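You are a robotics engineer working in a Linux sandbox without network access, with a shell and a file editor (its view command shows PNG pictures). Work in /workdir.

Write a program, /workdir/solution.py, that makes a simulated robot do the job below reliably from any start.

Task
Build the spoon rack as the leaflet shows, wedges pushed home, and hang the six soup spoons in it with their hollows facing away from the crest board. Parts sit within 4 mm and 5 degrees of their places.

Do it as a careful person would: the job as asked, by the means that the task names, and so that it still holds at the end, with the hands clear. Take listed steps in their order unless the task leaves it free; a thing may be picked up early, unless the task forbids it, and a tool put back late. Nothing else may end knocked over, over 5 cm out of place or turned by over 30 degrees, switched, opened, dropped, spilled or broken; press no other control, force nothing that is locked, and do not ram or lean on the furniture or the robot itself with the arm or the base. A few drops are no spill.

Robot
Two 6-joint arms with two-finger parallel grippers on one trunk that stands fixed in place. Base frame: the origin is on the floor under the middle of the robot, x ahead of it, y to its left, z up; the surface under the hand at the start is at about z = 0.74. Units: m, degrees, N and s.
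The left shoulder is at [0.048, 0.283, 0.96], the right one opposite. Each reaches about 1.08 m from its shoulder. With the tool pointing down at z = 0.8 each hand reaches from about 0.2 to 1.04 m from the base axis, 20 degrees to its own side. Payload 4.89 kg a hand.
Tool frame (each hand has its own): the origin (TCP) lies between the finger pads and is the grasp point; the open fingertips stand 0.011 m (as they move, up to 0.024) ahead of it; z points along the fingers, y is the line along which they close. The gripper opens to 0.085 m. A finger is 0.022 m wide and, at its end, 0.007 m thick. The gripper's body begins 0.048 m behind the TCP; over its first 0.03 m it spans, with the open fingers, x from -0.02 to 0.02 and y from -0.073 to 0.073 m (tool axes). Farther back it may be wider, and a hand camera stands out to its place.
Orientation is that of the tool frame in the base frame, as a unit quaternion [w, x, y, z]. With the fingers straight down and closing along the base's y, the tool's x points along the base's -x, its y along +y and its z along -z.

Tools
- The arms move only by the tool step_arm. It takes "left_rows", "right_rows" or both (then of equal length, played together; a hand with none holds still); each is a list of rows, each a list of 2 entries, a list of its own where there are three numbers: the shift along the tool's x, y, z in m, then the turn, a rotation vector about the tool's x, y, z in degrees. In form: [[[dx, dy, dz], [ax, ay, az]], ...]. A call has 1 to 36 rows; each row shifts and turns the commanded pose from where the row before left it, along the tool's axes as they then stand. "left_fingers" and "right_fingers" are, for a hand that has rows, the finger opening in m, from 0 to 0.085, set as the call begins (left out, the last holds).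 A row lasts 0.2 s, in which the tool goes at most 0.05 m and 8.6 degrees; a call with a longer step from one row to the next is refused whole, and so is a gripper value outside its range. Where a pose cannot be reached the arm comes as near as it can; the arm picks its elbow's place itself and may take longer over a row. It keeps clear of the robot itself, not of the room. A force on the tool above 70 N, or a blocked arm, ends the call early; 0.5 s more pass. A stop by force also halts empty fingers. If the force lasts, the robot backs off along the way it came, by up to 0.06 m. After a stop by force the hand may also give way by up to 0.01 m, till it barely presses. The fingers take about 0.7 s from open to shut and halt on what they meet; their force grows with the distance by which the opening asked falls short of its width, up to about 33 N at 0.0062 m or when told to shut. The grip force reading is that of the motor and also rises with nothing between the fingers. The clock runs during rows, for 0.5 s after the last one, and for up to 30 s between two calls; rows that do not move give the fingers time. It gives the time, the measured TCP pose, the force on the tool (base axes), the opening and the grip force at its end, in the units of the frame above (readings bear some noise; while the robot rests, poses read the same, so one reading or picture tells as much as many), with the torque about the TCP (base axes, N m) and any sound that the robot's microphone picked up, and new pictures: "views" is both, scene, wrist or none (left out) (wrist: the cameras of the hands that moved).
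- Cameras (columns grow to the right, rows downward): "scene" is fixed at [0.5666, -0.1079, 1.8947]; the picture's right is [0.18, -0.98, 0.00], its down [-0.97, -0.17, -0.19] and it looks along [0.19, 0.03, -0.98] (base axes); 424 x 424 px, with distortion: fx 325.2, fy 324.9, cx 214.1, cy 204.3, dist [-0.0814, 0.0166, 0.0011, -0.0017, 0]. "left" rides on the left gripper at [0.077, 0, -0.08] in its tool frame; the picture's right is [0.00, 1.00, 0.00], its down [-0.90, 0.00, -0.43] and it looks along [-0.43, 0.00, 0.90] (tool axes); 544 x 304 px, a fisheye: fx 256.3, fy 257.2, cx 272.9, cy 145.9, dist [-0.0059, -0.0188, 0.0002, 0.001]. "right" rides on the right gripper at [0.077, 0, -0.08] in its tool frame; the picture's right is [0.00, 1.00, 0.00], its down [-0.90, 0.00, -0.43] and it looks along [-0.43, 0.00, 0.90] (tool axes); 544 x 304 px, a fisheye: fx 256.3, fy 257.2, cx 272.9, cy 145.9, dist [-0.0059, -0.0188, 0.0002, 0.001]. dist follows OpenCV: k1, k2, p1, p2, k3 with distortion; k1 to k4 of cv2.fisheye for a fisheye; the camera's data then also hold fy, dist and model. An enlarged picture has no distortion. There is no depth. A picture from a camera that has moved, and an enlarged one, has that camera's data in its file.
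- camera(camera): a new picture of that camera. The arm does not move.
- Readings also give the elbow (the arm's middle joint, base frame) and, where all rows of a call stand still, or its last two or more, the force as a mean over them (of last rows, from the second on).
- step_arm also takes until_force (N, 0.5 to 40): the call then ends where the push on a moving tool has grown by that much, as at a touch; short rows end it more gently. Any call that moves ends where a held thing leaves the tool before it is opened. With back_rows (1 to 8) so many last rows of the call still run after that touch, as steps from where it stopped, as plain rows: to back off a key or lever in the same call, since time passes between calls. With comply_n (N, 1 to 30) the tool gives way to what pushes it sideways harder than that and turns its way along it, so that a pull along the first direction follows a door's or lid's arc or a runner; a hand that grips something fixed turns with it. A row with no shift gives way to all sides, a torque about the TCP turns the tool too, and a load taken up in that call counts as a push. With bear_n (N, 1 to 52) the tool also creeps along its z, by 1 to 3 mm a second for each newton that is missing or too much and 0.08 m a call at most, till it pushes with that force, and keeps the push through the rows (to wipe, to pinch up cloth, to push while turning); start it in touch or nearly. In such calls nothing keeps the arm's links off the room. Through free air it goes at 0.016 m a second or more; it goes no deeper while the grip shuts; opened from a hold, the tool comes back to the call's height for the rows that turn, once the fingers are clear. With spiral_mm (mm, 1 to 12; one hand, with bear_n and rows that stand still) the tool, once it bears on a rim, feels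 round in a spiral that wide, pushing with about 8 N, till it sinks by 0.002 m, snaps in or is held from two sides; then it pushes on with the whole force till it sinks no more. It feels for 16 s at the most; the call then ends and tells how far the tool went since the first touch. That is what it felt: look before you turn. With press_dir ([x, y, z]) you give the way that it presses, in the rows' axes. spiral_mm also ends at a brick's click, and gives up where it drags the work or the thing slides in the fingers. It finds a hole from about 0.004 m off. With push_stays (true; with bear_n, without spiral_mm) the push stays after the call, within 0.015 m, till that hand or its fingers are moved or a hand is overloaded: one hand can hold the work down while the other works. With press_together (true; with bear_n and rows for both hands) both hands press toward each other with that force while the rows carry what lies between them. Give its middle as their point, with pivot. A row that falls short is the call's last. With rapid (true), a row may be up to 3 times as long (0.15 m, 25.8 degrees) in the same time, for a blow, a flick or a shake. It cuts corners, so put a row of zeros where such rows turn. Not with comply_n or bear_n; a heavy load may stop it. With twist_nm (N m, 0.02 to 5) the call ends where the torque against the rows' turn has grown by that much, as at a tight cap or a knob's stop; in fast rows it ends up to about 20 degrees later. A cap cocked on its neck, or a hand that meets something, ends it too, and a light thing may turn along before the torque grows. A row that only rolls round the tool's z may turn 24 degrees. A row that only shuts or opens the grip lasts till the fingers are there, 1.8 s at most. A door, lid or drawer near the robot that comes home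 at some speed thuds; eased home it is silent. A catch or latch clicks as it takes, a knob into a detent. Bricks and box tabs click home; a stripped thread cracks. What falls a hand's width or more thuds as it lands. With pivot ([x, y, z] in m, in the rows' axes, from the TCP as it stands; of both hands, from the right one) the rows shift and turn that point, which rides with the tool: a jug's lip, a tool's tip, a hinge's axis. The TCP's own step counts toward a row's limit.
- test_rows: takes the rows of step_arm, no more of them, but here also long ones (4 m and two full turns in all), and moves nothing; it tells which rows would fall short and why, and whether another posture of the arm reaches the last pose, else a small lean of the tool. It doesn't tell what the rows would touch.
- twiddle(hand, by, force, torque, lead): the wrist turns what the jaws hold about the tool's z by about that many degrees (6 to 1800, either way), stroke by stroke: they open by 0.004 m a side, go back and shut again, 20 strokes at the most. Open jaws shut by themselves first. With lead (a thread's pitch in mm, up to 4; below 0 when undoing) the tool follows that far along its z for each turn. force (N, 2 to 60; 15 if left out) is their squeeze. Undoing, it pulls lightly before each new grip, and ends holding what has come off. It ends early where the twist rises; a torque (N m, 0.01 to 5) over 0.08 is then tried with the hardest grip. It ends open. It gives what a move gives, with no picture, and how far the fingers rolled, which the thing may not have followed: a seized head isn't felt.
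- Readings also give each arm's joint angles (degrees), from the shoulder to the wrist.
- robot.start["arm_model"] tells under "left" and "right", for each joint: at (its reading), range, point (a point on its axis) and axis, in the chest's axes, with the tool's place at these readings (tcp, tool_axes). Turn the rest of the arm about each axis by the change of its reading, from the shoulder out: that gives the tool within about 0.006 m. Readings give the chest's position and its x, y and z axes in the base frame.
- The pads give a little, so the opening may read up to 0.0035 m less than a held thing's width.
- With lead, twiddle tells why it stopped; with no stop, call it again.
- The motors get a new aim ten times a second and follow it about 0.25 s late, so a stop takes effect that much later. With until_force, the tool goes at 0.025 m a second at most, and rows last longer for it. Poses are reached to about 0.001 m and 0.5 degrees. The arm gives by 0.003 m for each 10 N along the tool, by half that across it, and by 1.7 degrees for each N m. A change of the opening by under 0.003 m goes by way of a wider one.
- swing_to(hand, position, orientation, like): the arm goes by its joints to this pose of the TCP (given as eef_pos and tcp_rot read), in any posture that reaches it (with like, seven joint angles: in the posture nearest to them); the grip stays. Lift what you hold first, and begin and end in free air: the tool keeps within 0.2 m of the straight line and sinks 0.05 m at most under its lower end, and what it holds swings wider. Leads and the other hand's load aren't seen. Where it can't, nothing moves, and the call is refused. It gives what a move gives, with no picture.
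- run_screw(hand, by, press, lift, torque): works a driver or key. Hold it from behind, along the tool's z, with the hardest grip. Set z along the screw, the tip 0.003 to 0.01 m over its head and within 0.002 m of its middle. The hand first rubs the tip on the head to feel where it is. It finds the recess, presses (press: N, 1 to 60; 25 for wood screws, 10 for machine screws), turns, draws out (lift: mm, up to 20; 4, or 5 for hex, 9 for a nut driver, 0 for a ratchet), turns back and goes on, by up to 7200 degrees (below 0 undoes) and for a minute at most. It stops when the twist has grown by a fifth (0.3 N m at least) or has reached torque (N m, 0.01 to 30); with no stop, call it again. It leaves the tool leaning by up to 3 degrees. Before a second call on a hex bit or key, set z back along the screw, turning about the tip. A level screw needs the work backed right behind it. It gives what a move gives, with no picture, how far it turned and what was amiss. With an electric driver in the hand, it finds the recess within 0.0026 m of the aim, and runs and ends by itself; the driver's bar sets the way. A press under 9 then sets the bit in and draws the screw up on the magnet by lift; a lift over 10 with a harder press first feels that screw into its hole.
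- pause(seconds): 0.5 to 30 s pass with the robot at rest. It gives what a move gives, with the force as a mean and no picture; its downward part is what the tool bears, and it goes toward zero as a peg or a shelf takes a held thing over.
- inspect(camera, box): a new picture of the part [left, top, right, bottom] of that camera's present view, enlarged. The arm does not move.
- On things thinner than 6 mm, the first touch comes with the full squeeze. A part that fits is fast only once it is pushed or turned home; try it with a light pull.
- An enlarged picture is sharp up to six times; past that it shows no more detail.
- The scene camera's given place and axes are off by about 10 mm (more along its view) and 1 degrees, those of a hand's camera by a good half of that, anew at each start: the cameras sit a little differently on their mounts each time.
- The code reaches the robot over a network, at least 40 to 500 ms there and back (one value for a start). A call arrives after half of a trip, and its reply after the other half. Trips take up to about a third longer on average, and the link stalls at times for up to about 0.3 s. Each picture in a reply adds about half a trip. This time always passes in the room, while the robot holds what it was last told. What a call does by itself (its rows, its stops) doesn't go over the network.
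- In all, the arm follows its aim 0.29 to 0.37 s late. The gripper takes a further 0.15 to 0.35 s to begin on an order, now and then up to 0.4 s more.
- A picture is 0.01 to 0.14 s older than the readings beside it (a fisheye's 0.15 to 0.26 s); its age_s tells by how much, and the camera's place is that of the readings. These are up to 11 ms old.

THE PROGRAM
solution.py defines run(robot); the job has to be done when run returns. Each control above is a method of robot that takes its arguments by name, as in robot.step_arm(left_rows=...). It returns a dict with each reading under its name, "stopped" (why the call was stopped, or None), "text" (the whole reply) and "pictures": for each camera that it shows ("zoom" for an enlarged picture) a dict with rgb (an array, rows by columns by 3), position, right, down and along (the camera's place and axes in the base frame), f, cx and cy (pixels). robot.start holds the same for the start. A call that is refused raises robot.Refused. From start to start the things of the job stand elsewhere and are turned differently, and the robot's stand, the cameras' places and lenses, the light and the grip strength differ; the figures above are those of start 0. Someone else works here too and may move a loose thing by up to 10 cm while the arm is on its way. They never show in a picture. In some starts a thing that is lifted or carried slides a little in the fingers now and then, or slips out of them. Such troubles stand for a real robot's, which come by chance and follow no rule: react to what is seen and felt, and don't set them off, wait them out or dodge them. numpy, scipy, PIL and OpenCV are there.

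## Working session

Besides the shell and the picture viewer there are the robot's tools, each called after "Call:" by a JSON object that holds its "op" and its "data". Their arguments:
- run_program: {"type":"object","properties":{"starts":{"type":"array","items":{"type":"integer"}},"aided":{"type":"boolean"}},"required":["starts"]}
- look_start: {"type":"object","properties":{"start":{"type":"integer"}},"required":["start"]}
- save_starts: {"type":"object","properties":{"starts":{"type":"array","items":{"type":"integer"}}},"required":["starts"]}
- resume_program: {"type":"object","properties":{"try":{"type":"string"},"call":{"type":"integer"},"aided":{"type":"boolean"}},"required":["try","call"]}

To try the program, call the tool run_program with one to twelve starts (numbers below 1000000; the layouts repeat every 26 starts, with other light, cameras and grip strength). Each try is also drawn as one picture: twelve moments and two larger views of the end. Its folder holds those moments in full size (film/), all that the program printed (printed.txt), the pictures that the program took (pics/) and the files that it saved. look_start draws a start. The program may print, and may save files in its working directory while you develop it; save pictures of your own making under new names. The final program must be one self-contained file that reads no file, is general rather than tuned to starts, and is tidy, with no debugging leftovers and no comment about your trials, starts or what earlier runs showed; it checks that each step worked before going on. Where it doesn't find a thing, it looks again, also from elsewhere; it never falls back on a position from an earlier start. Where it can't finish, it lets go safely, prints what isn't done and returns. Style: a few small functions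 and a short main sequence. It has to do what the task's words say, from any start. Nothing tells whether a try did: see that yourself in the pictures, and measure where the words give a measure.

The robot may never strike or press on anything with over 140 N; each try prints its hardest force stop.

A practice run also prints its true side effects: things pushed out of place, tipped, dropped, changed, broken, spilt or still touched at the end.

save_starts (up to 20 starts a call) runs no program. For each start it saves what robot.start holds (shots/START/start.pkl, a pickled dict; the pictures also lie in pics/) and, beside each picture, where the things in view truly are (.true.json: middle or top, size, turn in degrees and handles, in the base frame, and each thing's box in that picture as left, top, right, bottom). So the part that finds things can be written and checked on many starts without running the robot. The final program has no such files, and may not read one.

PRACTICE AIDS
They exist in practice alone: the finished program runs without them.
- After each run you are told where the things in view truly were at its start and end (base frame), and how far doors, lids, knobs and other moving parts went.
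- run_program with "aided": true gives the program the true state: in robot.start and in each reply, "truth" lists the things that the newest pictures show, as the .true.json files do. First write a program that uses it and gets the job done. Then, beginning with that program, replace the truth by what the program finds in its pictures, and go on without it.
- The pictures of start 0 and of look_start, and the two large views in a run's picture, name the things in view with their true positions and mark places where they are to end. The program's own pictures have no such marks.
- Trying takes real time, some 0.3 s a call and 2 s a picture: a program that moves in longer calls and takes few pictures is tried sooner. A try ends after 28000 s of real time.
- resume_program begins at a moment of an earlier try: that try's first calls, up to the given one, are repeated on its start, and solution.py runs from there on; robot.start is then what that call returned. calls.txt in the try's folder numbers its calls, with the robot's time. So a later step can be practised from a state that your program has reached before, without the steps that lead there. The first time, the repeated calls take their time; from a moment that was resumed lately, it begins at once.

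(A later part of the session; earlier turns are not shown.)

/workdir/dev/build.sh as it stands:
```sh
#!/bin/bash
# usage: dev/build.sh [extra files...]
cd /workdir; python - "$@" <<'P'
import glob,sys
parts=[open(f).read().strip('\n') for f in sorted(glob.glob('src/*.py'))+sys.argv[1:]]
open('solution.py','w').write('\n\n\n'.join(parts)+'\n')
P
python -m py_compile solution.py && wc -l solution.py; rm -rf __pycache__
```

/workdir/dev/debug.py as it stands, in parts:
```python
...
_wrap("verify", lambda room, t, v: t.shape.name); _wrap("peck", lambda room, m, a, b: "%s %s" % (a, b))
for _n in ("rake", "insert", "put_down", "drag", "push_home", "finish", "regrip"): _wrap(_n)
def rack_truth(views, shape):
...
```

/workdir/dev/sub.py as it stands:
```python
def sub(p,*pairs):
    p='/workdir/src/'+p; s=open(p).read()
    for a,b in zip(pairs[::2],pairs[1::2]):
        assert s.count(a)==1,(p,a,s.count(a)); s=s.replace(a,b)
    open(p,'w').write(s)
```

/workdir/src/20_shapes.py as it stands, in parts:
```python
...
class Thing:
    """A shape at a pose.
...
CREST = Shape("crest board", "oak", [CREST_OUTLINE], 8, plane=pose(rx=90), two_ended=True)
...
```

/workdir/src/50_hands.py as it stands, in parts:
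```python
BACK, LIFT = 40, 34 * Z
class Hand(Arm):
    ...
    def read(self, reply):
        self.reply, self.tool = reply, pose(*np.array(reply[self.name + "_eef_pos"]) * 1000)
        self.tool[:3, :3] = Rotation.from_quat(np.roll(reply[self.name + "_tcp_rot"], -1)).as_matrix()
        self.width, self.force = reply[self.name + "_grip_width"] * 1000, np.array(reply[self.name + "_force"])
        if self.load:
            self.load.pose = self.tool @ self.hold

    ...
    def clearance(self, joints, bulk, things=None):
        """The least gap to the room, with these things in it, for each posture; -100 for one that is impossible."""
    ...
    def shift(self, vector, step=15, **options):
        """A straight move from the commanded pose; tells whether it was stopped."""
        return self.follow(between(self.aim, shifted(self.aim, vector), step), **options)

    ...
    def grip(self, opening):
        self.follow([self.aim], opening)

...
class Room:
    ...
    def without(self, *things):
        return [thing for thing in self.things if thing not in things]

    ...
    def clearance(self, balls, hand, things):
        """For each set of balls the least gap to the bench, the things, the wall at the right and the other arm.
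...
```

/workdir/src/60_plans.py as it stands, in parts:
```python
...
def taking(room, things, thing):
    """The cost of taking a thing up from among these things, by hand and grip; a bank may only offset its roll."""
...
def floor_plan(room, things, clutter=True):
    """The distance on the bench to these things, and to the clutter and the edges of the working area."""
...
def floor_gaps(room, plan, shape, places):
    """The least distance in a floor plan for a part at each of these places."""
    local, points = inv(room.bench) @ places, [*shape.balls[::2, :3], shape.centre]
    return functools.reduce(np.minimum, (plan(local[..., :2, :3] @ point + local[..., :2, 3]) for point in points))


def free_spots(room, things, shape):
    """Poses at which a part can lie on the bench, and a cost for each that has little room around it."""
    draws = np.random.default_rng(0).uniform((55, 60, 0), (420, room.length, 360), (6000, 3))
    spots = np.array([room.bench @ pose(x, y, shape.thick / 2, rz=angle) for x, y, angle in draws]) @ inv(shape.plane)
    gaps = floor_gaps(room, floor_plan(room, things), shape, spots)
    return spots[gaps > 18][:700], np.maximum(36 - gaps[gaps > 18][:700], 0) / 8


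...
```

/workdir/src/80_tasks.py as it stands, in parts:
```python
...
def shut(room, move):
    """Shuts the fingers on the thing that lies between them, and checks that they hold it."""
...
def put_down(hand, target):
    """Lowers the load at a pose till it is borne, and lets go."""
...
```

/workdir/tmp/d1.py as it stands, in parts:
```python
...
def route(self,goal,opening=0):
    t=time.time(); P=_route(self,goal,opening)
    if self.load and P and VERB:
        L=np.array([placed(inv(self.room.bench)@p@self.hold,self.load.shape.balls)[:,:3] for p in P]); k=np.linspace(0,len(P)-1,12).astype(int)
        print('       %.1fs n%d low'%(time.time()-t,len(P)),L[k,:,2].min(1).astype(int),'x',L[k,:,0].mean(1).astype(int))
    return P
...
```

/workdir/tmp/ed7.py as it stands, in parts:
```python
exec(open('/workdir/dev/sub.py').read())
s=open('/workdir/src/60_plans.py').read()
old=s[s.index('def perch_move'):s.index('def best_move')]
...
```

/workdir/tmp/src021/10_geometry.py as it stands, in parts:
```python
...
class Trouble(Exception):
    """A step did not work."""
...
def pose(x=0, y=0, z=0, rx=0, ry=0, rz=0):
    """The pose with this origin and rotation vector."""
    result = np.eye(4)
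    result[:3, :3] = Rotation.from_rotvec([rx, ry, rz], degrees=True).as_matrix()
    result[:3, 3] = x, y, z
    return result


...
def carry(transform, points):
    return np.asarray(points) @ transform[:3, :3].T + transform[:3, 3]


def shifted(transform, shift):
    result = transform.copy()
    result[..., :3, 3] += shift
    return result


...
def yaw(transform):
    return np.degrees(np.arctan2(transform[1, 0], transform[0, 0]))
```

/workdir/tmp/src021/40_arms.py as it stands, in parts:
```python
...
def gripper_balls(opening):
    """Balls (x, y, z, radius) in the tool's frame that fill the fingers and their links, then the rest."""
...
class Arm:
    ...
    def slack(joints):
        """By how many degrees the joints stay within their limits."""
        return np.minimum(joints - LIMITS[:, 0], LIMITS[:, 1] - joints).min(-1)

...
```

```bash
cd /workdir; export OMP_NUM_THREADS=1 OPENBLAS_NUM_THREADS=1
cat > tmp/ed8.py <<'E'
exec(open('/workdir/dev/sub.py').read())
sub('60_plans.py','''    return spots[gaps > 18][:700], np.maximum(36 - gaps[gaps > 18][:700], 0) / 8
''','''    chosen = np.argsort(np.maximum(18 - gaps, 0), kind="stable")[:np.clip((gaps > 18).sum(), 150, 700)]
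    return spots[chosen] @ inv(shape.plane), np.interp(gaps[chosen], (8, 18, 36), (8, 2.25, 0), np.inf)
''',''' for x, y, angle in draws]) @ inv(shape.plane)
    gaps = floor_gaps(room, floor_plan(room, things), shape, spots)''',''' for x, y, angle in draws])
    gaps = floor_gaps(room, floor_plan(room, things), shape, spots @ inv(shape.plane))''')
E
python3 tmp/ed8.py; time python3 tmp/q1.py 80 78 83; cat dev/fake.py tmp/d1.py
```

```text
80 take 0.2 perch 0.06666666666666667 any 0.2 good 0.2 150
78 take 0.4666666666666667 perch 0.16666666666666666 any 0.4 good 0.4 150
83 take 0.5333333333333333 perch 0.3333333333333333 any 0.5333333333333333 good 0.5333333333333333 199
# kinematic fake robot for offline tests of the planning: no physics, pictures are those of the start
class Fake:
    class Refused(Exception): pass
    def __init__(self, s):
        self.start = start(s); self.start["truth"] = truth(s); self.state = dict(self.start); self.rows = 0; self.calls = 0
    def step_arm(self, **kw):
        self.calls += 1
        for n in ("left", "right"):
            if n + "_rows" in kw:
                T = pose(*np.array(self.state[n + "_eef_pos"]) * 1000); T[:3, :3] = Rotation.from_quat(np.roll(self.state[n + "_tcp_rot"], -1)).as_matrix()
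                assert len(kw[n + "_rows"]) <= 36
                for d, a in kw[n + "_rows"]:
                    assert norm(d) <= .05 and norm(a) <= 8.6, (d, a)
                    T = T @ pose(*np.array(d) * 1000, *a); self.rows += 1
                self.state[n + "_eef_pos"] = (T[:3, 3] / 1000).tolist(); self.state[n + "_tcp_rot"] = np.roll(Rotation.from_matrix(T[:3, :3]).as_quat(), 1).tolist()
                if n + "_fingers" in kw: self.state[n + "_grip_width"] = kw[n + "_fingers"]
                c = T @ MOUNT; p = dict(self.start["pictures"][n]); p.update(position=(c[:3, 3] / 1000).tolist(), right=c[:3, 0], down=c[:3, 1], along=c[:3, 2])
                self.state["pictures"] = {n: p}
        self.state["time_s"] = self.rows * .2 + self.calls * .8; self.state["stopped"] = None; self.state["text"] = ""
        return dict(self.state)
# dry run of the whole plan with perfect perception on a kinematic fake robot
exec(open('/workdir/dev/load.py').read())
class Fit:
    def __init__(s,*a,**k): s.support=s.merit=1; s.seen=100; s.motion=np.eye(4); s.state=np.zeros(6)
    def place(s,x): pass
def best_fit(room,things,views,starts,spread,borne=False,pivot=None):
    things[0].pose=starts[0]
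    return Fit()
def review(room,offset=0): pass
Hand.view=lambda self,p: type('V',(),dict(eye=carry(self.tool,MOUNT[:3,3]),tool=self.tool))
_grasp=grasp
def grasp(room,move,views):
    g=move.hand.grip; move.hand.grip=lambda o: g(o or move.grip.width+.5)
    print('   %s %s %s %.1f %s'%(move.thing.shape.name[:7],move.hand.name[0],gname(move.grip),move.cost,'seat' if move.seat else 'to %s'%numbers(move.target)[[0,1,5]].round()),flush=True) if VERB else OUT.append('%s%s%.0f%s'%(move.thing.shape.name[:2],move.hand.name[0].upper(),move.cost,'' if move.seat else '>'))
    _grasp(room,move,views); del move.hand.grip
_rake=rake
def rake(room,thing):
    t=time.time(); o=sorted(rakes(room,thing),key=lambda o:o[0])[:1]
    OUT.append('{rake %s %.0fs}'%([(round(c,1),h.name,round(tilt(T@pose(rx=180))),s.round()) for c,h,T,s in o],time.time()-t)); _rake(room,thing)
_fill=fill
def fill(room,seat):
    try:
        try: _fill(room,seat)
        except Trouble as e:
            if 'no grip' not in str(e): raise
            _fill(room,seat)
    except Trouble as e:
        OUT.append('[%s]'%e)
        for h in room.hands: h.load=None
        if any(t.seat is seat for t in room.rack): return
        for t in room.things:
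            if t.shape is seat.shape and not t.seat: t.pose=room.rack[0].pose@seat.pose; t.seat=seat; room.rack.append(t); break
def persist(room,step,*a):
    try: step(room,*a)
    except Trouble as e: OUT.append('[%s]'%e)
VERB=sys.argv[1]=='v'
_route=Hand.route
def route(self,goal,opening=0):
    t=time.time(); P=_route(self,goal,opening)
    if self.load and P and VERB:
        L=np.array([placed(inv(self.room.bench)@p@self.hold,self.load.shape.balls)[:,:3] for p in P]); k=np.linspace(0,len(P)-1,12).astype(int)
        print('       %.1fs n%d low'%(time.time()-t,len(P)),L[k,:,2].min(1).astype(int),'x',L[k,:,0].mean(1).astype(int))
    return P
Hand.route=route
def build(room,seats):
    for seat in empty_seats(room,seats): fill(room,seat)

for s in map(int,sys.argv[2:]):
    room=load_room(s); OUT=[]; t0=time.time(); orient=survey=lambda *a: None; Room0=Room; Room=lambda r: room
    run(room.hands[0].robot); Room=Room0; print(s,'sim%.0f cpu%.0f'%(room.hands[0].robot.state['time_s'],time.time()-t0),' '.join(OUT),flush=True)
real	0m35.134s
user	0m34.137s
sys	0m0.329s
```

```bash
cd /workdir; export OMP_NUM_THREADS=1 OPENBLAS_NUM_THREADS=1
cat > dev/lay.py <<'E'
# practice only: lays the crest flat on the bench once, so that taking it up from there can be tried
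_insert = insert
def insert(room, move):
    if move.seat.shape is not CREST or getattr(room, "laid_down", 0): return _insert(room, move)
    room.laid_down = 1; hand, thing = move.hand, move.thing; others = room.without(thing)
    rng = np.random.default_rng(int(hand.reply["time_s"]))
    plan = floor_plan(room, others)
    for k in range(30000):
        lying = room.bench @ pose(rng.uniform(60, 480), rng.uniform(60, room.length), 4, rz=rng.uniform(0, 360)) @ inv(CREST.plane)
        if floor_gaps(room, plan, CREST, lying) < (6 if k < 15000 else 1): continue
        target = lying @ pose(rx=rng.uniform(50, 62)) @ CREST.turns[rng.integers(2)]
        tool = target @ inv(hand.hold)
        joints = hand.joints(np.array([tool, tool @ pose(z=-BACK), shifted(tool, LIFT)]))
        if hand.slack(joints).min() < 5 or hand.clearance(joints, gripper_balls(32), others).min() < 10: continue
        if np.isinf(taking(room, others, Thing(CREST, lying)).min()) or not hand.route(shifted(tool, LIFT)): continue
        print("laying the crest at", carry(lying, CREST.centre).round(), round(yaw(lying)))
        put_down(hand, target)
        hand.shift(40 * Z)
        thing.pose, thing.relays = (lying if "DRY" in globals() else thing.origin), 0
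        room.dropped.add(CREST)
        raise Trouble("no grip: the crest was laid down at %s" % carry(lying, CREST.centre).round())
    print("no place to lay the crest")
    return _insert(room, move)
E
sed -i 's/"finish", "regrip")/"finish", "regrip", "perch")/' dev/debug.py
sed "s#^VERB=#DRY=1; exec(open('/workdir/dev/lay.py').read())\nVERB=#" tmp/d1.py > tmp/d5.py
python3 - <<'E'
for f in ('d1','d5'):
    p='/workdir/tmp/%s.py'%f; s=open(p).read()
    s=s.replace("    g=move.hand.grip; move.hand.grip=lambda o: g(o or move.grip.width+.5)\n","").replace("; del move.hand.grip","")
    s=s.replace("_rake=rake","_shut=shut\ndef shut(room,move):\n    g=move.hand.grip; move.hand.grip=lambda o: g(o or move.grip.width+.5)\n    _shut(room,move); del move.hand.grip\n_rake=rake")
    open(p,'w').write(s)
E
(time python3 tmp/d5.py q 3 7 > tmp/o1.txt 2>&1) & (python3 tmp/d5.py q 9 16 > tmp/o2.txt 2>&1); wait; cat tmp/o1.txt tmp/o2.txt
```

```text
laying the crest at [783. 426. 744.] -162
the rack is built and the spoons hang in it
3 sim1160 cpu103 shR31> foR0> siR0 siL0 shR0 shR0 weR1 weL1 weL3> weR0 weL6> weL0 crL1 crL10> crL2> crL1 loR0 loR5> loL0 loR8> loL0 shR0 shL0 {rake [(np.float64(26.8), 'right', 25, array([16., -9.,  0.]))] 3s} shR6> shL1
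laying the crest at [734. 217. 744.] 114
the rack is built and the spoons hang in it
7 sim1158 cpu60 weL4> foR0> siL1 siL0 shR0 shL1 weR1 weL1 weL4> weR0 {rake [(np.float64(30.5), 'left', 44, array([-18.,  31.,   0.]))] 0s} weL5> weL0 crL2 crL6> crL2> crL3 loR0 loR0 loR2 shR3> shL0 shR3> shL0 shR8> shL1
laying the crest at [720. 180. 744.] 103
the rack is built and the spoons hang in it
9 sim1107 cpu81 siR0 siL0 shR0 shR0 weL3> weR1 weL1 weL3> weR0 weL3> weL0 crL3 crL6> crL2> crL3 loR0 loR0 loR3> loL0 shR3 shR5> shL0 shR6> shR1
laying the crest at [524. 961. 744.] -16
the rack is built and the spoons hang in it
16 sim907 cpu45 siL0 siL0 shL0 shL0 weL1 weL2 weL3> weL0 weL5> weL0 crL0 crL1> crL0 loL0 loL0 loL0 shL0 shL1 shL4> shL1
real	2m47.101s
user	2m35.737s
sys	0m2.702s
```

```bash
cd /workdir; cp solution.py tmp/solution021.py; dev/build.sh dev/debug.py dev/lay.py; cp -r src tmp/src022; df -h /workdir | tail -1
```

```text
2123 solution.py
/dev/vda        252G  3.4G   78G   5% /
```

Call:
{"op": "run_program", "data": {"starts": [107,108,110,111,112,114,115,116,118,121,123,124], "aided": true}}

```text
start 107: the program ran to its end; ended at 1412 s after 602 calls; force stops 0; side effects: none; picture: runs/022_start107/film.png
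truly, at the start (base frame, m): rack foot middle [0.844, -0.026, 0.751], turned -89.0 degrees; rack side middle [0.813, 0.168, 0.852], turned -105.0 degrees; rack side middle [0.833, 0.246, 0.852], turned -105.0 degrees; rack shelf middle [0.627, -0.044, 0.76], turned 97.0 degrees; wedge middle [0.709, 0.423, 0.746], turned 4.0 degrees; wedge middle [1.065, 0.081, 0.746], turned 69.0 degrees; rack shelf middle [0.714, -0.051, 0.76], turned -94.0 degrees; wedge middle [0.618, 0.263, 0.746], turned -69.0 degrees; wedge middle [0.715, 0.156, 0.746], turned -82.0 degrees; crest board middle [0.851, 0.324, 0.791], turned -15.0 degrees; short cherry soup spoon middle [0.902, -0.198, 0.746], turned 9.0 degrees; short cherry soup spoon middle [0.959, -0.311, 0.746], turned -81.0 degrees; short cherry soup spoon middle [0.729, -0.325, 0.755], turned -9.0 degrees; long ash soup spoon middle [0.676, -0.232, 0.759], turned 0.0 degrees; long ash soup spoon middle [0.818, -0.506, 0.746], turned -164.0 degrees; long ash soup spoon middle [0.708, -0.418, 0.76], turned 0.0 degrees
truly, at the end (base frame, m): rack foot middle [0.846, -0.074, 0.751], turned -86.0 degrees; rack side middle [0.854, -0.174, 0.847], turned -86.0 degrees; rack side middle [0.841, 0.025, 0.847], turned -86.0 degrees; rack shelf middle [0.859, -0.074, 0.906], turned 94.0 degrees; wedge middle [0.799, 0.021, 0.868], turned 94.0 degrees; wedge middle [0.853, 0.024, 0.918], turned 93.0 degrees; rack shelf middle [0.805, -0.077, 0.856], turned -86.0 degrees; wedge middle [0.866, -0.172, 0.918], turned -86.0 degrees; wedge middle [0.812, -0.176, 0.868], turned -86.0 degrees; crest board middle [0.916, 0.422, 0.744], turned -10.0 degrees; short cherry soup spoon middle [0.665, 0.162, 0.746], turned -82.0 degrees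; short cherry soup spoon middle [0.959, -0.311, 0.746], turned -81.0 degrees; short cherry soup spoon middle [0.729, -0.325, 0.755], turned -9.0 degrees; long ash soup spoon middle [0.676, -0.232, 0.759], turned 0.0 degrees; long ash soup spoon middle [0.818, -0.506, 0.746], turned -164.0 degrees; long ash soup spoon middle [0.708, -0.418, 0.76], turned 0.0 degrees
laying the crest at [676. 386. 744.] 95
giving up: the crest board did not go into the forks
not in the rack: the crest board, a long spoon, a long spoon, a long spoon, a short spoon, a short spoon, a short spoon

start 108: the program ran to its end; ended at 1156 s after 461 calls; force stops 0; side effects: none; picture: runs/022_start108/film.png
truly, at the start (base frame, m): rack foot middle [0.837, -0.022, 0.751], turned -92.0 degrees; rack side middle [0.798, 0.182, 0.852], turned -95.0 degrees; rack side middle [0.805, 0.261, 0.852], turned -95.0 degrees; rack shelf middle [0.625, -0.018, 0.76], turned -89.0 degrees; wedge middle [0.685, 0.162, 0.746], turned -169.0 degrees; wedge middle [0.66, 0.403, 0.746], turned -166.0 degrees; rack shelf middle [0.7, -0.016, 0.76], turned -89.0 degrees; wedge middle [0.661, 0.25, 0.746], turned 20.0 degrees; wedge middle [0.913, 0.452, 0.746], turned 40.0 degrees; crest board middle [0.81, 0.341, 0.791], turned -5.0 degrees; short cherry soup spoon middle [0.89, -0.295, 0.76], turned 0.0 degrees; short cherry soup spoon middle [0.937, -0.5, 0.756], turned -79.0 degrees; short cherry soup spoon middle [0.849, -0.471, 0.76], turned -67.0 degrees; long ash soup spoon middle [0.702, -0.253, 0.76], turned -8.0 degrees; long ash soup spoon middle [0.714, -0.337, 0.76], turned 0.0 degrees; long ash soup spoon middle [0.728, -0.472, 0.75], turned 120.0 degrees
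truly, at the end (base frame, m): rack foot middle [0.837, -0.021, 0.751], turned -92.0 degrees; rack side middle [0.836, -0.121, 0.847], turned -92.0 degrees; rack side middle [0.843, 0.078, 0.847], turned -92.0 degrees; rack shelf middle [0.851, -0.022, 0.906], turned -92.0 degrees; wedge middle [0.848, -0.121, 0.918], turned -92.0 degrees; wedge middle [0.801, 0.079, 0.869], turned 88.0 degrees; rack shelf middle [0.797, -0.02, 0.856], turned -92.0 degrees; wedge middle [0.794, -0.118, 0.869], turned -92.0 degrees; wedge middle [0.855, 0.076, 0.918], turned 88.0 degrees; crest board middle [0.972, 0.094, 0.756], turned -42.0 degrees; short cherry soup spoon middle [0.89, -0.295, 0.76], turned 0.0 degrees; short cherry soup spoon middle [0.937, -0.5, 0.756], turned -79.0 degrees; short cherry soup spoon middle [0.849, -0.471, 0.76], turned -67.0 degrees; long ash soup spoon middle [0.702, -0.253, 0.76], turned -8.0 degrees; long ash soup spoon middle [0.714, -0.337, 0.76], turned 0.0 degrees; long ash soup spoon middle [0.728, -0.472, 0.75], turned 120.0 degrees
laying the crest at [1014.  387.  744.] 55
giving up: the fingers did not get hold of the crest board
not in the rack: the crest board, a long spoon, a long spoon, a long spoon, a short spoon, a short spoon, a short spoon

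start 110: the program ran to its end; ended at 1496 s after 569 calls; force stops 0; side effects: rack crest is still touched; picture: runs/022_start110/film.png
truly, at the start (base frame, m): rack foot middle [0.895, -0.024, 0.751], turned -86.0 degrees; rack side middle [0.889, 0.17, 0.852], turned -105.0 degrees; rack side middle [0.909, 0.248, 0.852], turned -105.0 degrees; rack shelf middle [0.676, -0.043, 0.76], turned -89.0 degrees; wedge middle [0.698, 0.28, 0.746], turned -42.0 degrees; wedge middle [0.781, 0.182, 0.746], turned 88.0 degrees; rack shelf middle [0.751, -0.042, 0.76], turned -89.0 degrees; wedge middle [0.78, 0.446, 0.746], turned -158.0 degrees; wedge middle [0.746, 0.357, 0.746], turned 152.0 degrees; crest board middle [0.927, 0.325, 0.791], turned -15.0 degrees; short cherry soup spoon middle [0.873, -0.318, 0.746], turned -89.0 degrees; short cherry soup spoon middle [0.913, -0.198, 0.746], turned 177.0 degrees; short cherry soup spoon middle [0.963, -0.456, 0.76], turned -4.0 degrees; long ash soup spoon middle [0.72, -0.251, 0.759], turned -21.0 degrees; long ash soup spoon middle [0.673, -0.417, 0.746], turned 95.0 degrees; long ash soup spoon middle [0.808, -0.485, 0.756], turned 70.0 degrees
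truly, at the end (base frame, m): rack foot middle [0.877, -0.033, 0.751], turned -91.0 degrees; rack side middle [0.878, -0.133, 0.847], turned -91.0 degrees; rack side middle [0.88, 0.067, 0.847], turned -91.0 degrees; rack shelf middle [0.891, -0.033, 0.906], turned -90.0 degrees; wedge middle [0.892, 0.067, 0.918], turned 90.0 degrees; wedge middle [0.838, 0.067, 0.868], turned 89.0 degrees; rack shelf middle [0.837, -0.032, 0.856], turned -90.0 degrees; wedge middle [0.836, -0.132, 0.868], turned -90.0 degrees; wedge middle [0.89, -0.132, 0.918], turned -90.0 degrees; crest board middle [0.481, 0.529, 0.997], turned -48.0 degrees; short cherry soup spoon middle [0.873, -0.318, 0.746], turned -89.0 degrees; short cherry soup spoon middle [0.687, 0.204, 0.746], turned -72.0 degrees; short cherry soup spoon middle [0.963, -0.456, 0.76], turned -4.0 degrees; long ash soup spoon middle [0.72, -0.251, 0.759], turned -21.0 degrees; long ash soup spoon middle [0.673, -0.417, 0.746], turned 95.0 degrees; long ash soup spoon middle [0.808, -0.485, 0.756], turned 70.0 degrees
laying the crest at [817. 457. 744.] 164
giving up: no free way for the left arm
no free way for the left arm
not in the rack: the crest board, a long spoon, a long spoon, a long spoon, a short spoon, a short spoon, a short spoon

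start 111: the program ran to its end; ended at 1704 s after 684 calls; force stops 0; side effects: none; picture: runs/022_start111/film.png
truly, at the start (base frame, m): rack foot middle [0.945, -0.023, 0.751], turned -87.0 degrees; rack side middle [0.887, 0.18, 0.852], turned -90.0 degrees; rack side middle [0.887, 0.26, 0.852], turned -90.0 degrees; rack shelf middle [0.689, -0.052, 0.76], turned -94.0 degrees; wedge middle [0.82, 0.05, 0.746], turned -95.0 degrees; wedge middle [1.066, 0.082, 0.746], turned 54.0 degrees; rack shelf middle [0.764, -0.058, 0.76], turned -94.0 degrees; wedge middle [0.773, 0.228, 0.746], turned -76.0 degrees; wedge middle [0.927, 0.412, 0.746], turned -24.0 degrees; crest board middle [0.885, 0.34, 0.791], turned 0.0 degrees; short cherry soup spoon middle [0.926, -0.242, 0.76], turned 1.0 degrees; short cherry soup spoon middle [0.797, -0.52, 0.746], turned 153.0 degrees; short cherry soup spoon middle [0.937, -0.346, 0.76], turned 9.0 degrees; long ash soup spoon middle [0.742, -0.26, 0.76], turned 0.0 degrees; long ash soup spoon middle [0.743, -0.338, 0.76], turned 0.0 degrees; long ash soup spoon middle [0.743, -0.416, 0.76], turned 0.0 degrees
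truly, at the end (base frame, m): rack foot middle [0.892, -0.07, 0.751], turned -84.0 degrees; rack side middle [0.904, -0.169, 0.847], turned -84.0 degrees; rack side middle [0.883, 0.03, 0.847], turned -84.0 degrees; rack shelf middle [0.905, -0.068, 0.906], turned -84.0 degrees; wedge middle [0.842, 0.024, 0.868], turned 95.0 degrees; wedge middle [0.895, 0.03, 0.918], turned 96.0 degrees; rack shelf middle [0.852, -0.074, 0.856], turned -84.0 degrees; wedge middle [0.862, -0.173, 0.868], turned -84.0 degrees; wedge middle [0.916, -0.167, 0.918], turned -84.0 degrees; crest board middle [1.03, -0.02, 0.744], turned 84.0 degrees; short cherry soup spoon middle [0.683, 0.123, 0.746], turned -72.0 degrees; short cherry soup spoon middle [0.797, -0.52, 0.746], turned 153.0 degrees; short cherry soup spoon middle [0.937, -0.346, 0.76], turned 9.0 degrees; long ash soup spoon middle [0.742, -0.26, 0.76], turned 0.0 degrees; long ash soup spoon middle [0.743, -0.338, 0.76], turned 0.0 degrees; long ash soup spoon middle [0.743, -0.416, 0.76], turned 0.0 degrees
laying the crest at [738. 230. 744.] 103
giving up: no grip brings the crest board nearer to its place
not in the rack: the crest board, a long spoon, a long spoon, a long spoon, a short spoon, a short spoon, a short spoon

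start 112: the program ran to its end; ended at 1156 s after 466 calls; force stops 0; side effects: none; picture: runs/022_start112/film.png
truly, at the start (base frame, m): rack foot middle [0.855, -0.03, 0.751], turned -90.0 degrees; rack side middle [0.874, 0.151, 0.852], turned -81.0 degrees; rack side middle [0.861, 0.23, 0.852], turned -81.0 degrees; rack shelf middle [0.655, -0.047, 0.76], turned -88.0 degrees; wedge middle [0.667, 0.115, 0.746], turned 15.0 degrees; wedge middle [0.776, 0.432, 0.746], turned 6.0 degrees; rack shelf middle [0.722, -0.006, 0.76], turned 96.0 degrees; wedge middle [0.892, 0.435, 0.746], turned 97.0 degrees; wedge middle [0.632, 0.188, 0.746], turned 35.0 degrees; crest board middle [0.847, 0.309, 0.791], turned 9.0 degrees; short cherry soup spoon middle [0.888, -0.225, 0.761], turned -142.0 degrees; short cherry soup spoon middle [0.833, -0.505, 0.746], turned 32.0 degrees; short cherry soup spoon middle [0.882, -0.399, 0.76], turned 0.0 degrees; long ash soup spoon middle [0.684, -0.239, 0.76], turned 1.0 degrees; long ash soup spoon middle [0.684, -0.317, 0.76], turned 1.0 degrees; long ash soup spoon middle [0.661, -0.417, 0.758], turned 165.0 degrees
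truly, at the end (base frame, m): rack foot middle [0.855, -0.03, 0.751], turned -90.0 degrees; rack side middle [0.857, -0.13, 0.847], turned -90.0 degrees; rack side middle [0.857, 0.069, 0.847], turned -90.0 degrees; rack shelf middle [0.87, -0.031, 0.906], turned -90.0 degrees; wedge middle [0.869, 0.067, 0.918], turned 90.0 degrees; wedge middle [0.815, 0.068, 0.868], turned 90.0 degrees; rack shelf middle [0.815, -0.031, 0.856], turned 90.0 degrees; wedge middle [0.869, -0.129, 0.918], turned -90.0 degrees; wedge middle [0.815, -0.129, 0.868], turned -90.0 degrees; crest board middle [0.722, 0.34, 0.744], turned -168.0 degrees; short cherry soup spoon middle [0.888, -0.225, 0.761], turned -142.0 degrees; short cherry soup spoon middle [0.833, -0.505, 0.746], turned 32.0 degrees; short cherry soup spoon middle [0.882, -0.399, 0.76], turned 0.0 degrees; long ash soup spoon middle [0.684, -0.239, 0.76], turned 1.0 degrees; long ash soup spoon middle [0.684, -0.317, 0.76], turned 1.0 degrees; long ash soup spoon middle [0.661, -0.417, 0.758], turned 165.0 degrees
laying the crest at [750. 460. 744.] 169
giving up: no grip brings the crest board nearer to its place
not in the rack: the crest board, a long spoon, a long spoon, a long spoon, a short spoon, a short spoon, a short spoon

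start 114: the program ran to its end; ended at 1220 s after 513 calls; force stops 0; side effects: none; picture: runs/022_start114/film.png
truly, at the start (base frame, m): rack foot middle [0.847, -0.042, 0.751], turned -92.0 degrees; rack side middle [0.893, 0.156, 0.852], turned -86.0 degrees; rack side middle [0.887, 0.235, 0.852], turned -86.0 degrees; rack shelf middle [0.649, 0.013, 0.76], turned -89.0 degrees; wedge middle [0.776, 0.257, 0.746], turned 54.0 degrees; wedge middle [0.888, 0.428, 0.746], turned -130.0 degrees; rack shelf middle [0.722, -0.002, 0.76], turned 93.0 degrees; wedge middle [0.68, 0.211, 0.746], turned -40.0 degrees; wedge middle [0.681, 0.284, 0.746], turned -45.0 degrees; crest board middle [0.879, 0.315, 0.791], turned 4.0 degrees; short cherry soup spoon middle [0.914, -0.227, 0.76], turned 17.0 degrees; short cherry soup spoon middle [0.93, -0.386, 0.76], turned 50.0 degrees; short cherry soup spoon middle [0.933, -0.496, 0.746], turned 180.0 degrees; long ash soup spoon middle [0.709, -0.298, 0.76], turned -5.0 degrees; long ash soup spoon middle [0.686, -0.378, 0.76], turned 179.0 degrees; long ash soup spoon middle [0.704, -0.531, 0.753], turned 133.0 degrees
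truly, at the end (base frame, m): rack foot middle [0.847, -0.043, 0.751], turned -92.0 degrees; rack side middle [0.847, -0.143, 0.847], turned -92.0 degrees; rack side middle [0.852, 0.057, 0.847], turned -92.0 degrees; rack shelf middle [0.862, -0.043, 0.906], turned -92.0 degrees; wedge middle [0.864, 0.055, 0.918], turned 88.0 degrees; wedge middle [0.81, 0.058, 0.868], turned 89.0 degrees; rack shelf middle [0.807, -0.042, 0.856], turned 89.0 degrees; wedge middle [0.859, -0.142, 0.918], turned -92.0 degrees; wedge middle [0.805, -0.141, 0.868], turned -92.0 degrees; crest board middle [0.992, 0.073, 0.768], turned -26.0 degrees; short cherry soup spoon middle [0.914, -0.227, 0.76], turned 17.0 degrees; short cherry soup spoon middle [0.93, -0.386, 0.76], turned 50.0 degrees; short cherry soup spoon middle [0.933, -0.496, 0.746], turned 180.0 degrees; long ash soup spoon middle [0.709, -0.298, 0.76], turned -5.0 degrees; long ash soup spoon middle [0.686, -0.378, 0.76], turned 179.0 degrees; long ash soup spoon middle [0.704, -0.531, 0.753], turned 133.0 degrees
laying the crest at [655. 388. 744.] 75
giving up: no grip brings the crest board nearer to its place
not in the rack: the crest board, a long spoon, a long spoon, a long spoon, a short spoon, a short spoon, a short spoon

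start 115: the program ran to its end; ended at 1367 s after 498 calls; force stops 0; side effects: none; picture: runs/022_start115/film.png
truly, at the start (base frame, m): rack foot middle [0.859, -0.027, 0.751], turned -92.0 degrees; rack side middle [0.759, 0.17, 0.852], turned -102.0 degrees; rack side middle [0.776, 0.248, 0.852], turned -102.0 degrees; rack shelf middle [0.657, -0.027, 0.76], turned -91.0 degrees; wedge middle [0.617, 0.295, 0.746], turned 68.0 degrees; wedge middle [0.682, 0.437, 0.746], turned 3.0 degrees; rack shelf middle [0.732, -0.028, 0.76], turned -91.0 degrees; wedge middle [0.648, 0.222, 0.746], turned -78.0 degrees; wedge middle [0.993, 0.227, 0.746], turned 100.0 degrees; crest board middle [0.791, 0.326, 0.791], turned -12.0 degrees; short cherry soup spoon middle [0.904, -0.26, 0.757], turned 57.0 degrees; short cherry soup spoon middle [0.916, -0.357, 0.76], turned 12.0 degrees; short cherry soup spoon middle [0.955, -0.474, 0.751], turned 103.0 degrees; long ash soup spoon middle [0.708, -0.226, 0.76], turned -13.0 degrees; long ash soup spoon middle [0.703, -0.33, 0.76], turned 155.0 degrees; long ash soup spoon middle [0.734, -0.487, 0.746], turned 13.0 degrees
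truly, at the end (base frame, m): rack foot middle [0.859, -0.027, 0.751], turned -92.0 degrees; rack side middle [0.858, -0.127, 0.847], turned -92.0 degrees; rack side middle [0.865, 0.072, 0.847], turned -92.0 degrees; rack shelf middle [0.873, -0.028, 0.906], turned -92.0 degrees; wedge middle [0.87, -0.126, 0.918], turned -92.0 degrees; wedge middle [0.877, 0.072, 0.918], turned 89.0 degrees; rack shelf middle [0.819, -0.026, 0.856], turned -92.0 degrees; wedge middle [0.816, -0.125, 0.868], turned -92.0 degrees; wedge middle [0.823, 0.073, 0.868], turned 88.0 degrees; crest board middle [1.077, 0.449, 0.744], turned 123.0 degrees; short cherry soup spoon middle [0.904, -0.26, 0.757], turned 57.0 degrees; short cherry soup spoon middle [0.916, -0.357, 0.76], turned 12.0 degrees; short cherry soup spoon middle [0.955, -0.474, 0.751], turned 103.0 degrees; long ash soup spoon middle [0.708, -0.226, 0.76], turned -13.0 degrees; long ash soup spoon middle [0.703, -0.33, 0.76], turned 155.0 degrees; long ash soup spoon middle [0.734, -0.487, 0.746], turned 13.0 degrees
laying the crest at [1038.  407.  744.] -140
giving up: no grip brings the crest board nearer to its place
not in the rack: the crest board, a long spoon, a long spoon, a long spoon, a short spoon, a short spoon, a short spoon

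start 116: the program ran to its end; ended at 1286 s after 532 calls; force stops 0; side effects: none; picture: runs/022_start116/film.png
truly, at the start (base frame, m): rack foot middle [0.849, 0.007, 0.751], turned -98.0 degrees; rack side middle [0.9, 0.202, 0.852], turned -97.0 degrees; rack side middle [0.909, 0.281, 0.852], turned -97.0 degrees; rack shelf middle [0.63, -0.044, 0.76], turned -90.0 degrees; wedge middle [0.775, 0.188, 0.746], turned -113.0 degrees; wedge middle [0.764, 0.307, 0.746], turned 174.0 degrees; rack shelf middle [0.705, -0.044, 0.76], turned -90.0 degrees; wedge middle [0.681, 0.346, 0.746], turned -121.0 degrees; wedge middle [0.765, 0.453, 0.746], turned 86.0 degrees; crest board middle [0.916, 0.361, 0.791], turned -7.0 degrees; short cherry soup spoon middle [0.877, -0.229, 0.76], turned 10.0 degrees; short cherry soup spoon middle [0.891, -0.306, 0.76], turned 10.0 degrees; short cherry soup spoon middle [0.94, -0.443, 0.755], turned 75.0 degrees; long ash soup spoon middle [0.722, -0.515, 0.746], turned 18.0 degrees; long ash soup spoon middle [0.675, -0.292, 0.759], turned -56.0 degrees; long ash soup spoon middle [0.718, -0.416, 0.76], turned 2.0 degrees
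truly, at the end (base frame, m): rack foot middle [0.827, 0.027, 0.751], turned -83.0 degrees; rack side middle [0.841, -0.072, 0.847], turned -83.0 degrees; rack side middle [0.817, 0.126, 0.847], turned -83.0 degrees; rack shelf middle [0.841, 0.028, 0.906], turned -83.0 degrees; wedge middle [0.829, 0.126, 0.918], turned 97.0 degrees; wedge middle [0.775, 0.12, 0.869], turned 97.0 degrees; rack shelf middle [0.787, 0.022, 0.856], turned -83.0 degrees; wedge middle [0.8, -0.076, 0.869], turned -84.0 degrees; wedge middle [0.853, -0.069, 0.918], turned -83.0 degrees; crest board middle [0.979, 0.099, 0.762], turned -39.0 degrees; short cherry soup spoon middle [0.877, -0.229, 0.76], turned 10.0 degrees; short cherry soup spoon middle [0.891, -0.306, 0.76], turned 10.0 degrees; short cherry soup spoon middle [0.94, -0.443, 0.755], turned 75.0 degrees; long ash soup spoon middle [0.722, -0.515, 0.746], turned 18.0 degrees; long ash soup spoon middle [0.675, -0.292, 0.759], turned -56.0 degrees; long ash soup spoon middle [0.718, -0.416, 0.76], turned 2.0 degrees
laying the crest at [704. 228. 744.] 70
giving up: no grip brings the crest board nearer to its place
not in the rack: the crest board, a long spoon, a long spoon, a long spoon, a short spoon, a short spoon, a short spoon

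start 118: the program ran to its end; ended at 1321 s after 556 calls; force stops 0; side effects: none; picture: runs/022_start118/film.png
truly, at the start (base frame, m): rack foot middle [0.855, -0.112, 0.751], turned -95.0 degrees; rack side middle [0.898, 0.142, 0.852], turned -97.0 degrees; rack side middle [0.907, 0.222, 0.852], turned -97.0 degrees; rack shelf middle [0.643, -0.063, 0.76], turned -97.0 degrees; wedge middle [0.663, 0.135, 0.746], turned 83.0 degrees; wedge middle [0.884, 0.367, 0.746], turned -7.0 degrees; rack shelf middle [0.718, -0.072, 0.76], turned -97.0 degrees; wedge middle [0.756, 0.204, 0.746], turned -44.0 degrees; wedge middle [0.653, 0.389, 0.746], turned -115.0 degrees; crest board middle [0.915, 0.301, 0.791], turned -7.0 degrees; short cherry soup spoon middle [0.776, -0.566, 0.746], turned 156.0 degrees; short cherry soup spoon middle [0.93, -0.412, 0.76], turned -7.0 degrees; short cherry soup spoon middle [0.939, -0.528, 0.751], turned -74.0 degrees; long ash soup spoon middle [0.889, -0.309, 0.76], turned 168.0 degrees; long ash soup spoon middle [0.75, -0.389, 0.76], turned -7.0 degrees; long ash soup spoon middle [0.74, -0.466, 0.76], turned -7.0 degrees
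truly, at the end (base frame, m): rack foot middle [0.853, -0.056, 0.751], turned -83.0 degrees; rack side middle [0.868, -0.155, 0.847], turned -83.0 degrees; rack side middle [0.843, 0.043, 0.847], turned -83.0 degrees; rack shelf middle [0.868, -0.054, 0.906], turned -83.0 degrees; wedge middle [0.826, -0.159, 0.868], turned -83.0 degrees; wedge middle [0.855, 0.043, 0.918], turned 97.0 degrees; rack shelf middle [0.814, -0.061, 0.856], turned -83.0 degrees; wedge middle [0.88, -0.152, 0.918], turned -82.0 degrees; wedge middle [0.801, 0.037, 0.868], turned 97.0 degrees; crest board middle [0.782, 0.148, 0.757], turned 67.0 degrees; short cherry soup spoon middle [0.776, -0.566, 0.746], turned 156.0 degrees; short cherry soup spoon middle [0.93, -0.412, 0.76], turned -7.0 degrees; short cherry soup spoon middle [0.939, -0.528, 0.751], turned -74.0 degrees; long ash soup spoon middle [0.889, -0.309, 0.76], turned 168.0 degrees; long ash soup spoon middle [0.75, -0.389, 0.76], turned -7.0 degrees; long ash soup spoon middle [0.74, -0.466, 0.76], turned -7.0 degrees
laying the crest at [783. 355. 744.] -147
giving up: no grip brings the crest board nearer to its place
not in the rack: the crest board, a long spoon, a long spoon, a long spoon, a short spoon, a short spoon, a short spoon

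start 121: the program ran to its end; ended at 1287 s after 546 calls; force stops 0; side effects: none; picture: runs/022_start121/film.png
truly, at the start (base frame, m): rack foot middle [0.875, -0.042, 0.751], turned -72.0 degrees; rack side middle [0.911, 0.216, 0.852], turned -111.0 degrees; rack side middle [0.94, 0.291, 0.852], turned -111.0 degrees; rack shelf middle [0.626, -0.036, 0.76], turned -91.0 degrees; wedge middle [0.723, 0.426, 0.746], turned -12.0 degrees; wedge middle [0.744, 0.301, 0.746], turned 59.0 degrees; rack shelf middle [0.701, -0.037, 0.76], turned -91.0 degrees; wedge middle [0.702, 0.148, 0.746], turned 109.0 degrees; wedge middle [0.653, 0.289, 0.746], turned -35.0 degrees; crest board middle [0.967, 0.366, 0.791], turned -21.0 degrees; short cherry soup spoon middle [0.773, -0.486, 0.746], turned -171.0 degrees; short cherry soup spoon middle [0.942, -0.275, 0.76], turned -179.0 degrees; short cherry soup spoon middle [0.901, -0.488, 0.746], turned -78.0 degrees; long ash soup spoon middle [0.687, -0.249, 0.76], turned 5.0 degrees; long ash soup spoon middle [0.693, -0.327, 0.76], turned 5.0 degrees; long ash soup spoon middle [0.7, -0.404, 0.76], turned 5.0 degrees
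truly, at the end (base frame, m): rack foot middle [0.828, 0.017, 0.751], turned -80.0 degrees; rack side middle [0.847, -0.081, 0.847], turned -80.0 degrees; rack side middle [0.813, 0.116, 0.847], turned -80.0 degrees; rack shelf middle [0.842, 0.019, 0.906], turned -81.0 degrees; wedge middle [0.825, 0.116, 0.918], turned 99.0 degrees; wedge middle [0.772, 0.108, 0.868], turned 101.0 degrees; rack shelf middle [0.788, 0.01, 0.856], turned -80.0 degrees; wedge middle [0.805, -0.088, 0.868], turned -81.0 degrees; wedge middle [0.858, -0.078, 0.918], turned -80.0 degrees; crest board middle [0.934, 0.081, 0.761], turned -166.0 degrees; short cherry soup spoon middle [0.773, -0.486, 0.746], turned -171.0 degrees; short cherry soup spoon middle [0.942, -0.275, 0.76], turned -179.0 degrees; short cherry soup spoon middle [0.901, -0.488, 0.746], turned -78.0 degrees; long ash soup spoon middle [0.687, -0.249, 0.76], turned 5.0 degrees; long ash soup spoon middle [0.693, -0.327, 0.76], turned 5.0 degrees; long ash soup spoon middle [0.7, -0.404, 0.76], turned 5.0 degrees
laying the crest at [729. 333. 744.] -59
giving up: no grip brings the crest board nearer to its place
not in the rack: the crest board, a long spoon, a long spoon, a long spoon, a short spoon, a short spoon, a short spoon

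start 123: the program ran to its end; ended at 1379 s after 558 calls; force stops 0; side effects: none; picture: runs/022_start123/film.png
truly, at the start (base frame, m): rack foot middle [0.871, -0.041, 0.751], turned -95.0 degrees; rack side middle [0.837, 0.18, 0.852], turned -90.0 degrees; rack side middle [0.837, 0.26, 0.852], turned -90.0 degrees; rack shelf middle [0.653, -0.055, 0.76], turned -85.0 degrees; wedge middle [0.668, 0.328, 0.746], turned 76.0 degrees; wedge middle [0.716, 0.444, 0.746], turned -80.0 degrees; rack shelf middle [0.728, -0.049, 0.76], turned -85.0 degrees; wedge middle [0.874, 0.433, 0.746], turned 68.0 degrees; wedge middle [0.999, 0.192, 0.746], turned 85.0 degrees; crest board middle [0.835, 0.34, 0.791], turned 0.0 degrees; short cherry soup spoon middle [0.92, -0.265, 0.76], turned 0.0 degrees; short cherry soup spoon middle [0.921, -0.343, 0.76], turned 0.0 degrees; short cherry soup spoon middle [0.905, -0.456, 0.757], turned -162.0 degrees; long ash soup spoon middle [0.713, -0.271, 0.76], turned -2.0 degrees; long ash soup spoon middle [0.699, -0.375, 0.76], turned -167.0 degrees; long ash soup spoon middle [0.671, -0.469, 0.746], turned -12.0 degrees
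truly, at the end (base frame, m): rack foot middle [0.84, 0.001, 0.751], turned -84.0 degrees; rack side middle [0.853, -0.099, 0.847], turned -84.0 degrees; rack side middle [0.831, 0.1, 0.847], turned -84.0 degrees; rack shelf middle [0.854, 0.002, 0.906], turned -84.0 degrees; wedge middle [0.789, 0.094, 0.869], turned 96.0 degrees; wedge middle [0.865, -0.096, 0.918], turned -83.0 degrees; rack shelf middle [0.801, -0.004, 0.856], turned -84.0 degrees; wedge middle [0.811, -0.102, 0.869], turned -84.0 degrees; wedge middle [0.843, 0.099, 0.918], turned 96.0 degrees; crest board middle [0.963, 0.097, 0.798], turned 159.0 degrees; short cherry soup spoon middle [0.92, -0.265, 0.76], turned 0.0 degrees; short cherry soup spoon middle [0.921, -0.343, 0.76], turned 0.0 degrees; short cherry soup spoon middle [0.905, -0.456, 0.757], turned -162.0 degrees; long ash soup spoon middle [0.713, -0.271, 0.76], turned -2.0 degrees; long ash soup spoon middle [0.699, -0.375, 0.76], turned -167.0 degrees; long ash soup spoon middle [0.671, -0.469, 0.746], turned -12.0 degrees
laying the crest at [691. 338. 744.] 94
giving up: the crest board is not where it was
not in the rack: the crest board, a long spoon, a long spoon, a long spoon, a short spoon, a short spoon, a short spoon

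start 124: the program ran to its end; ended at 1433 s after 528 calls; force stops 0; side effects: none; picture: runs/022_start124/film.png
truly, at the start (base frame, m): rack foot middle [0.908, -0.041, 0.751], turned -89.0 degrees; rack side middle [0.873, 0.154, 0.852], turned -91.0 degrees; rack side middle [0.875, 0.234, 0.852], turned -91.0 degrees; rack shelf middle [0.684, -0.099, 0.76], turned -95.0 degrees; wedge middle [0.749, 0.108, 0.746], turned 37.0 degrees; wedge middle [0.721, 0.173, 0.746], turned 28.0 degrees; rack shelf middle [0.759, -0.106, 0.76], turned -95.0 degrees; wedge middle [0.684, 0.331, 0.746], turned -127.0 degrees; wedge middle [0.777, 0.398, 0.746], turned -177.0 degrees; crest board middle [0.875, 0.314, 0.791], turned -1.0 degrees; short cherry soup spoon middle [0.847, -0.269, 0.746], turned 103.0 degrees; short cherry soup spoon middle [0.921, -0.387, 0.76], turned -1.0 degrees; short cherry soup spoon middle [0.903, -0.499, 0.752], turned 82.0 degrees; long ash soup spoon middle [0.753, -0.485, 0.76], turned 5.0 degrees; long ash soup spoon middle [0.712, -0.354, 0.76], turned 121.0 degrees; long ash soup spoon middle [0.756, -0.565, 0.746], turned -173.0 degrees
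truly, at the end (base frame, m): rack foot middle [0.887, -0.032, 0.751], turned -87.0 degrees; rack side middle [0.895, -0.132, 0.847], turned -87.0 degrees; rack side middle [0.884, 0.068, 0.847], turned -87.0 degrees; rack shelf middle [0.901, -0.032, 0.906], turned -87.0 degrees; wedge middle [0.896, 0.068, 0.919], turned 92.0 degrees; wedge middle [0.853, -0.134, 0.868], turned -87.0 degrees; rack shelf middle [0.847, -0.034, 0.856], turned -87.0 degrees; wedge middle [0.907, -0.131, 0.919], turned -87.0 degrees; wedge middle [0.842, 0.065, 0.869], turned 93.0 degrees; crest board middle [0.993, -0.002, 0.76], turned 59.0 degrees; short cherry soup spoon middle [0.957, -0.222, 0.746], turned -158.0 degrees; short cherry soup spoon middle [0.921, -0.387, 0.76], turned -1.0 degrees; short cherry soup spoon middle [0.903, -0.499, 0.752], turned 82.0 degrees; long ash soup spoon middle [0.753, -0.485, 0.76], turned 5.0 degrees; long ash soup spoon middle [0.712, -0.354, 0.76], turned 121.0 degrees; long ash soup spoon middle [0.756, -0.565, 0.746], turned -173.0 degrees
laying the crest at [753. 311. 744.] -99
giving up: the crest board slipped out of the right hand
not in the rack: the crest board, a long spoon, a long spoon, a long spoon, a short spoon, a short spoon, a short spoon
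```

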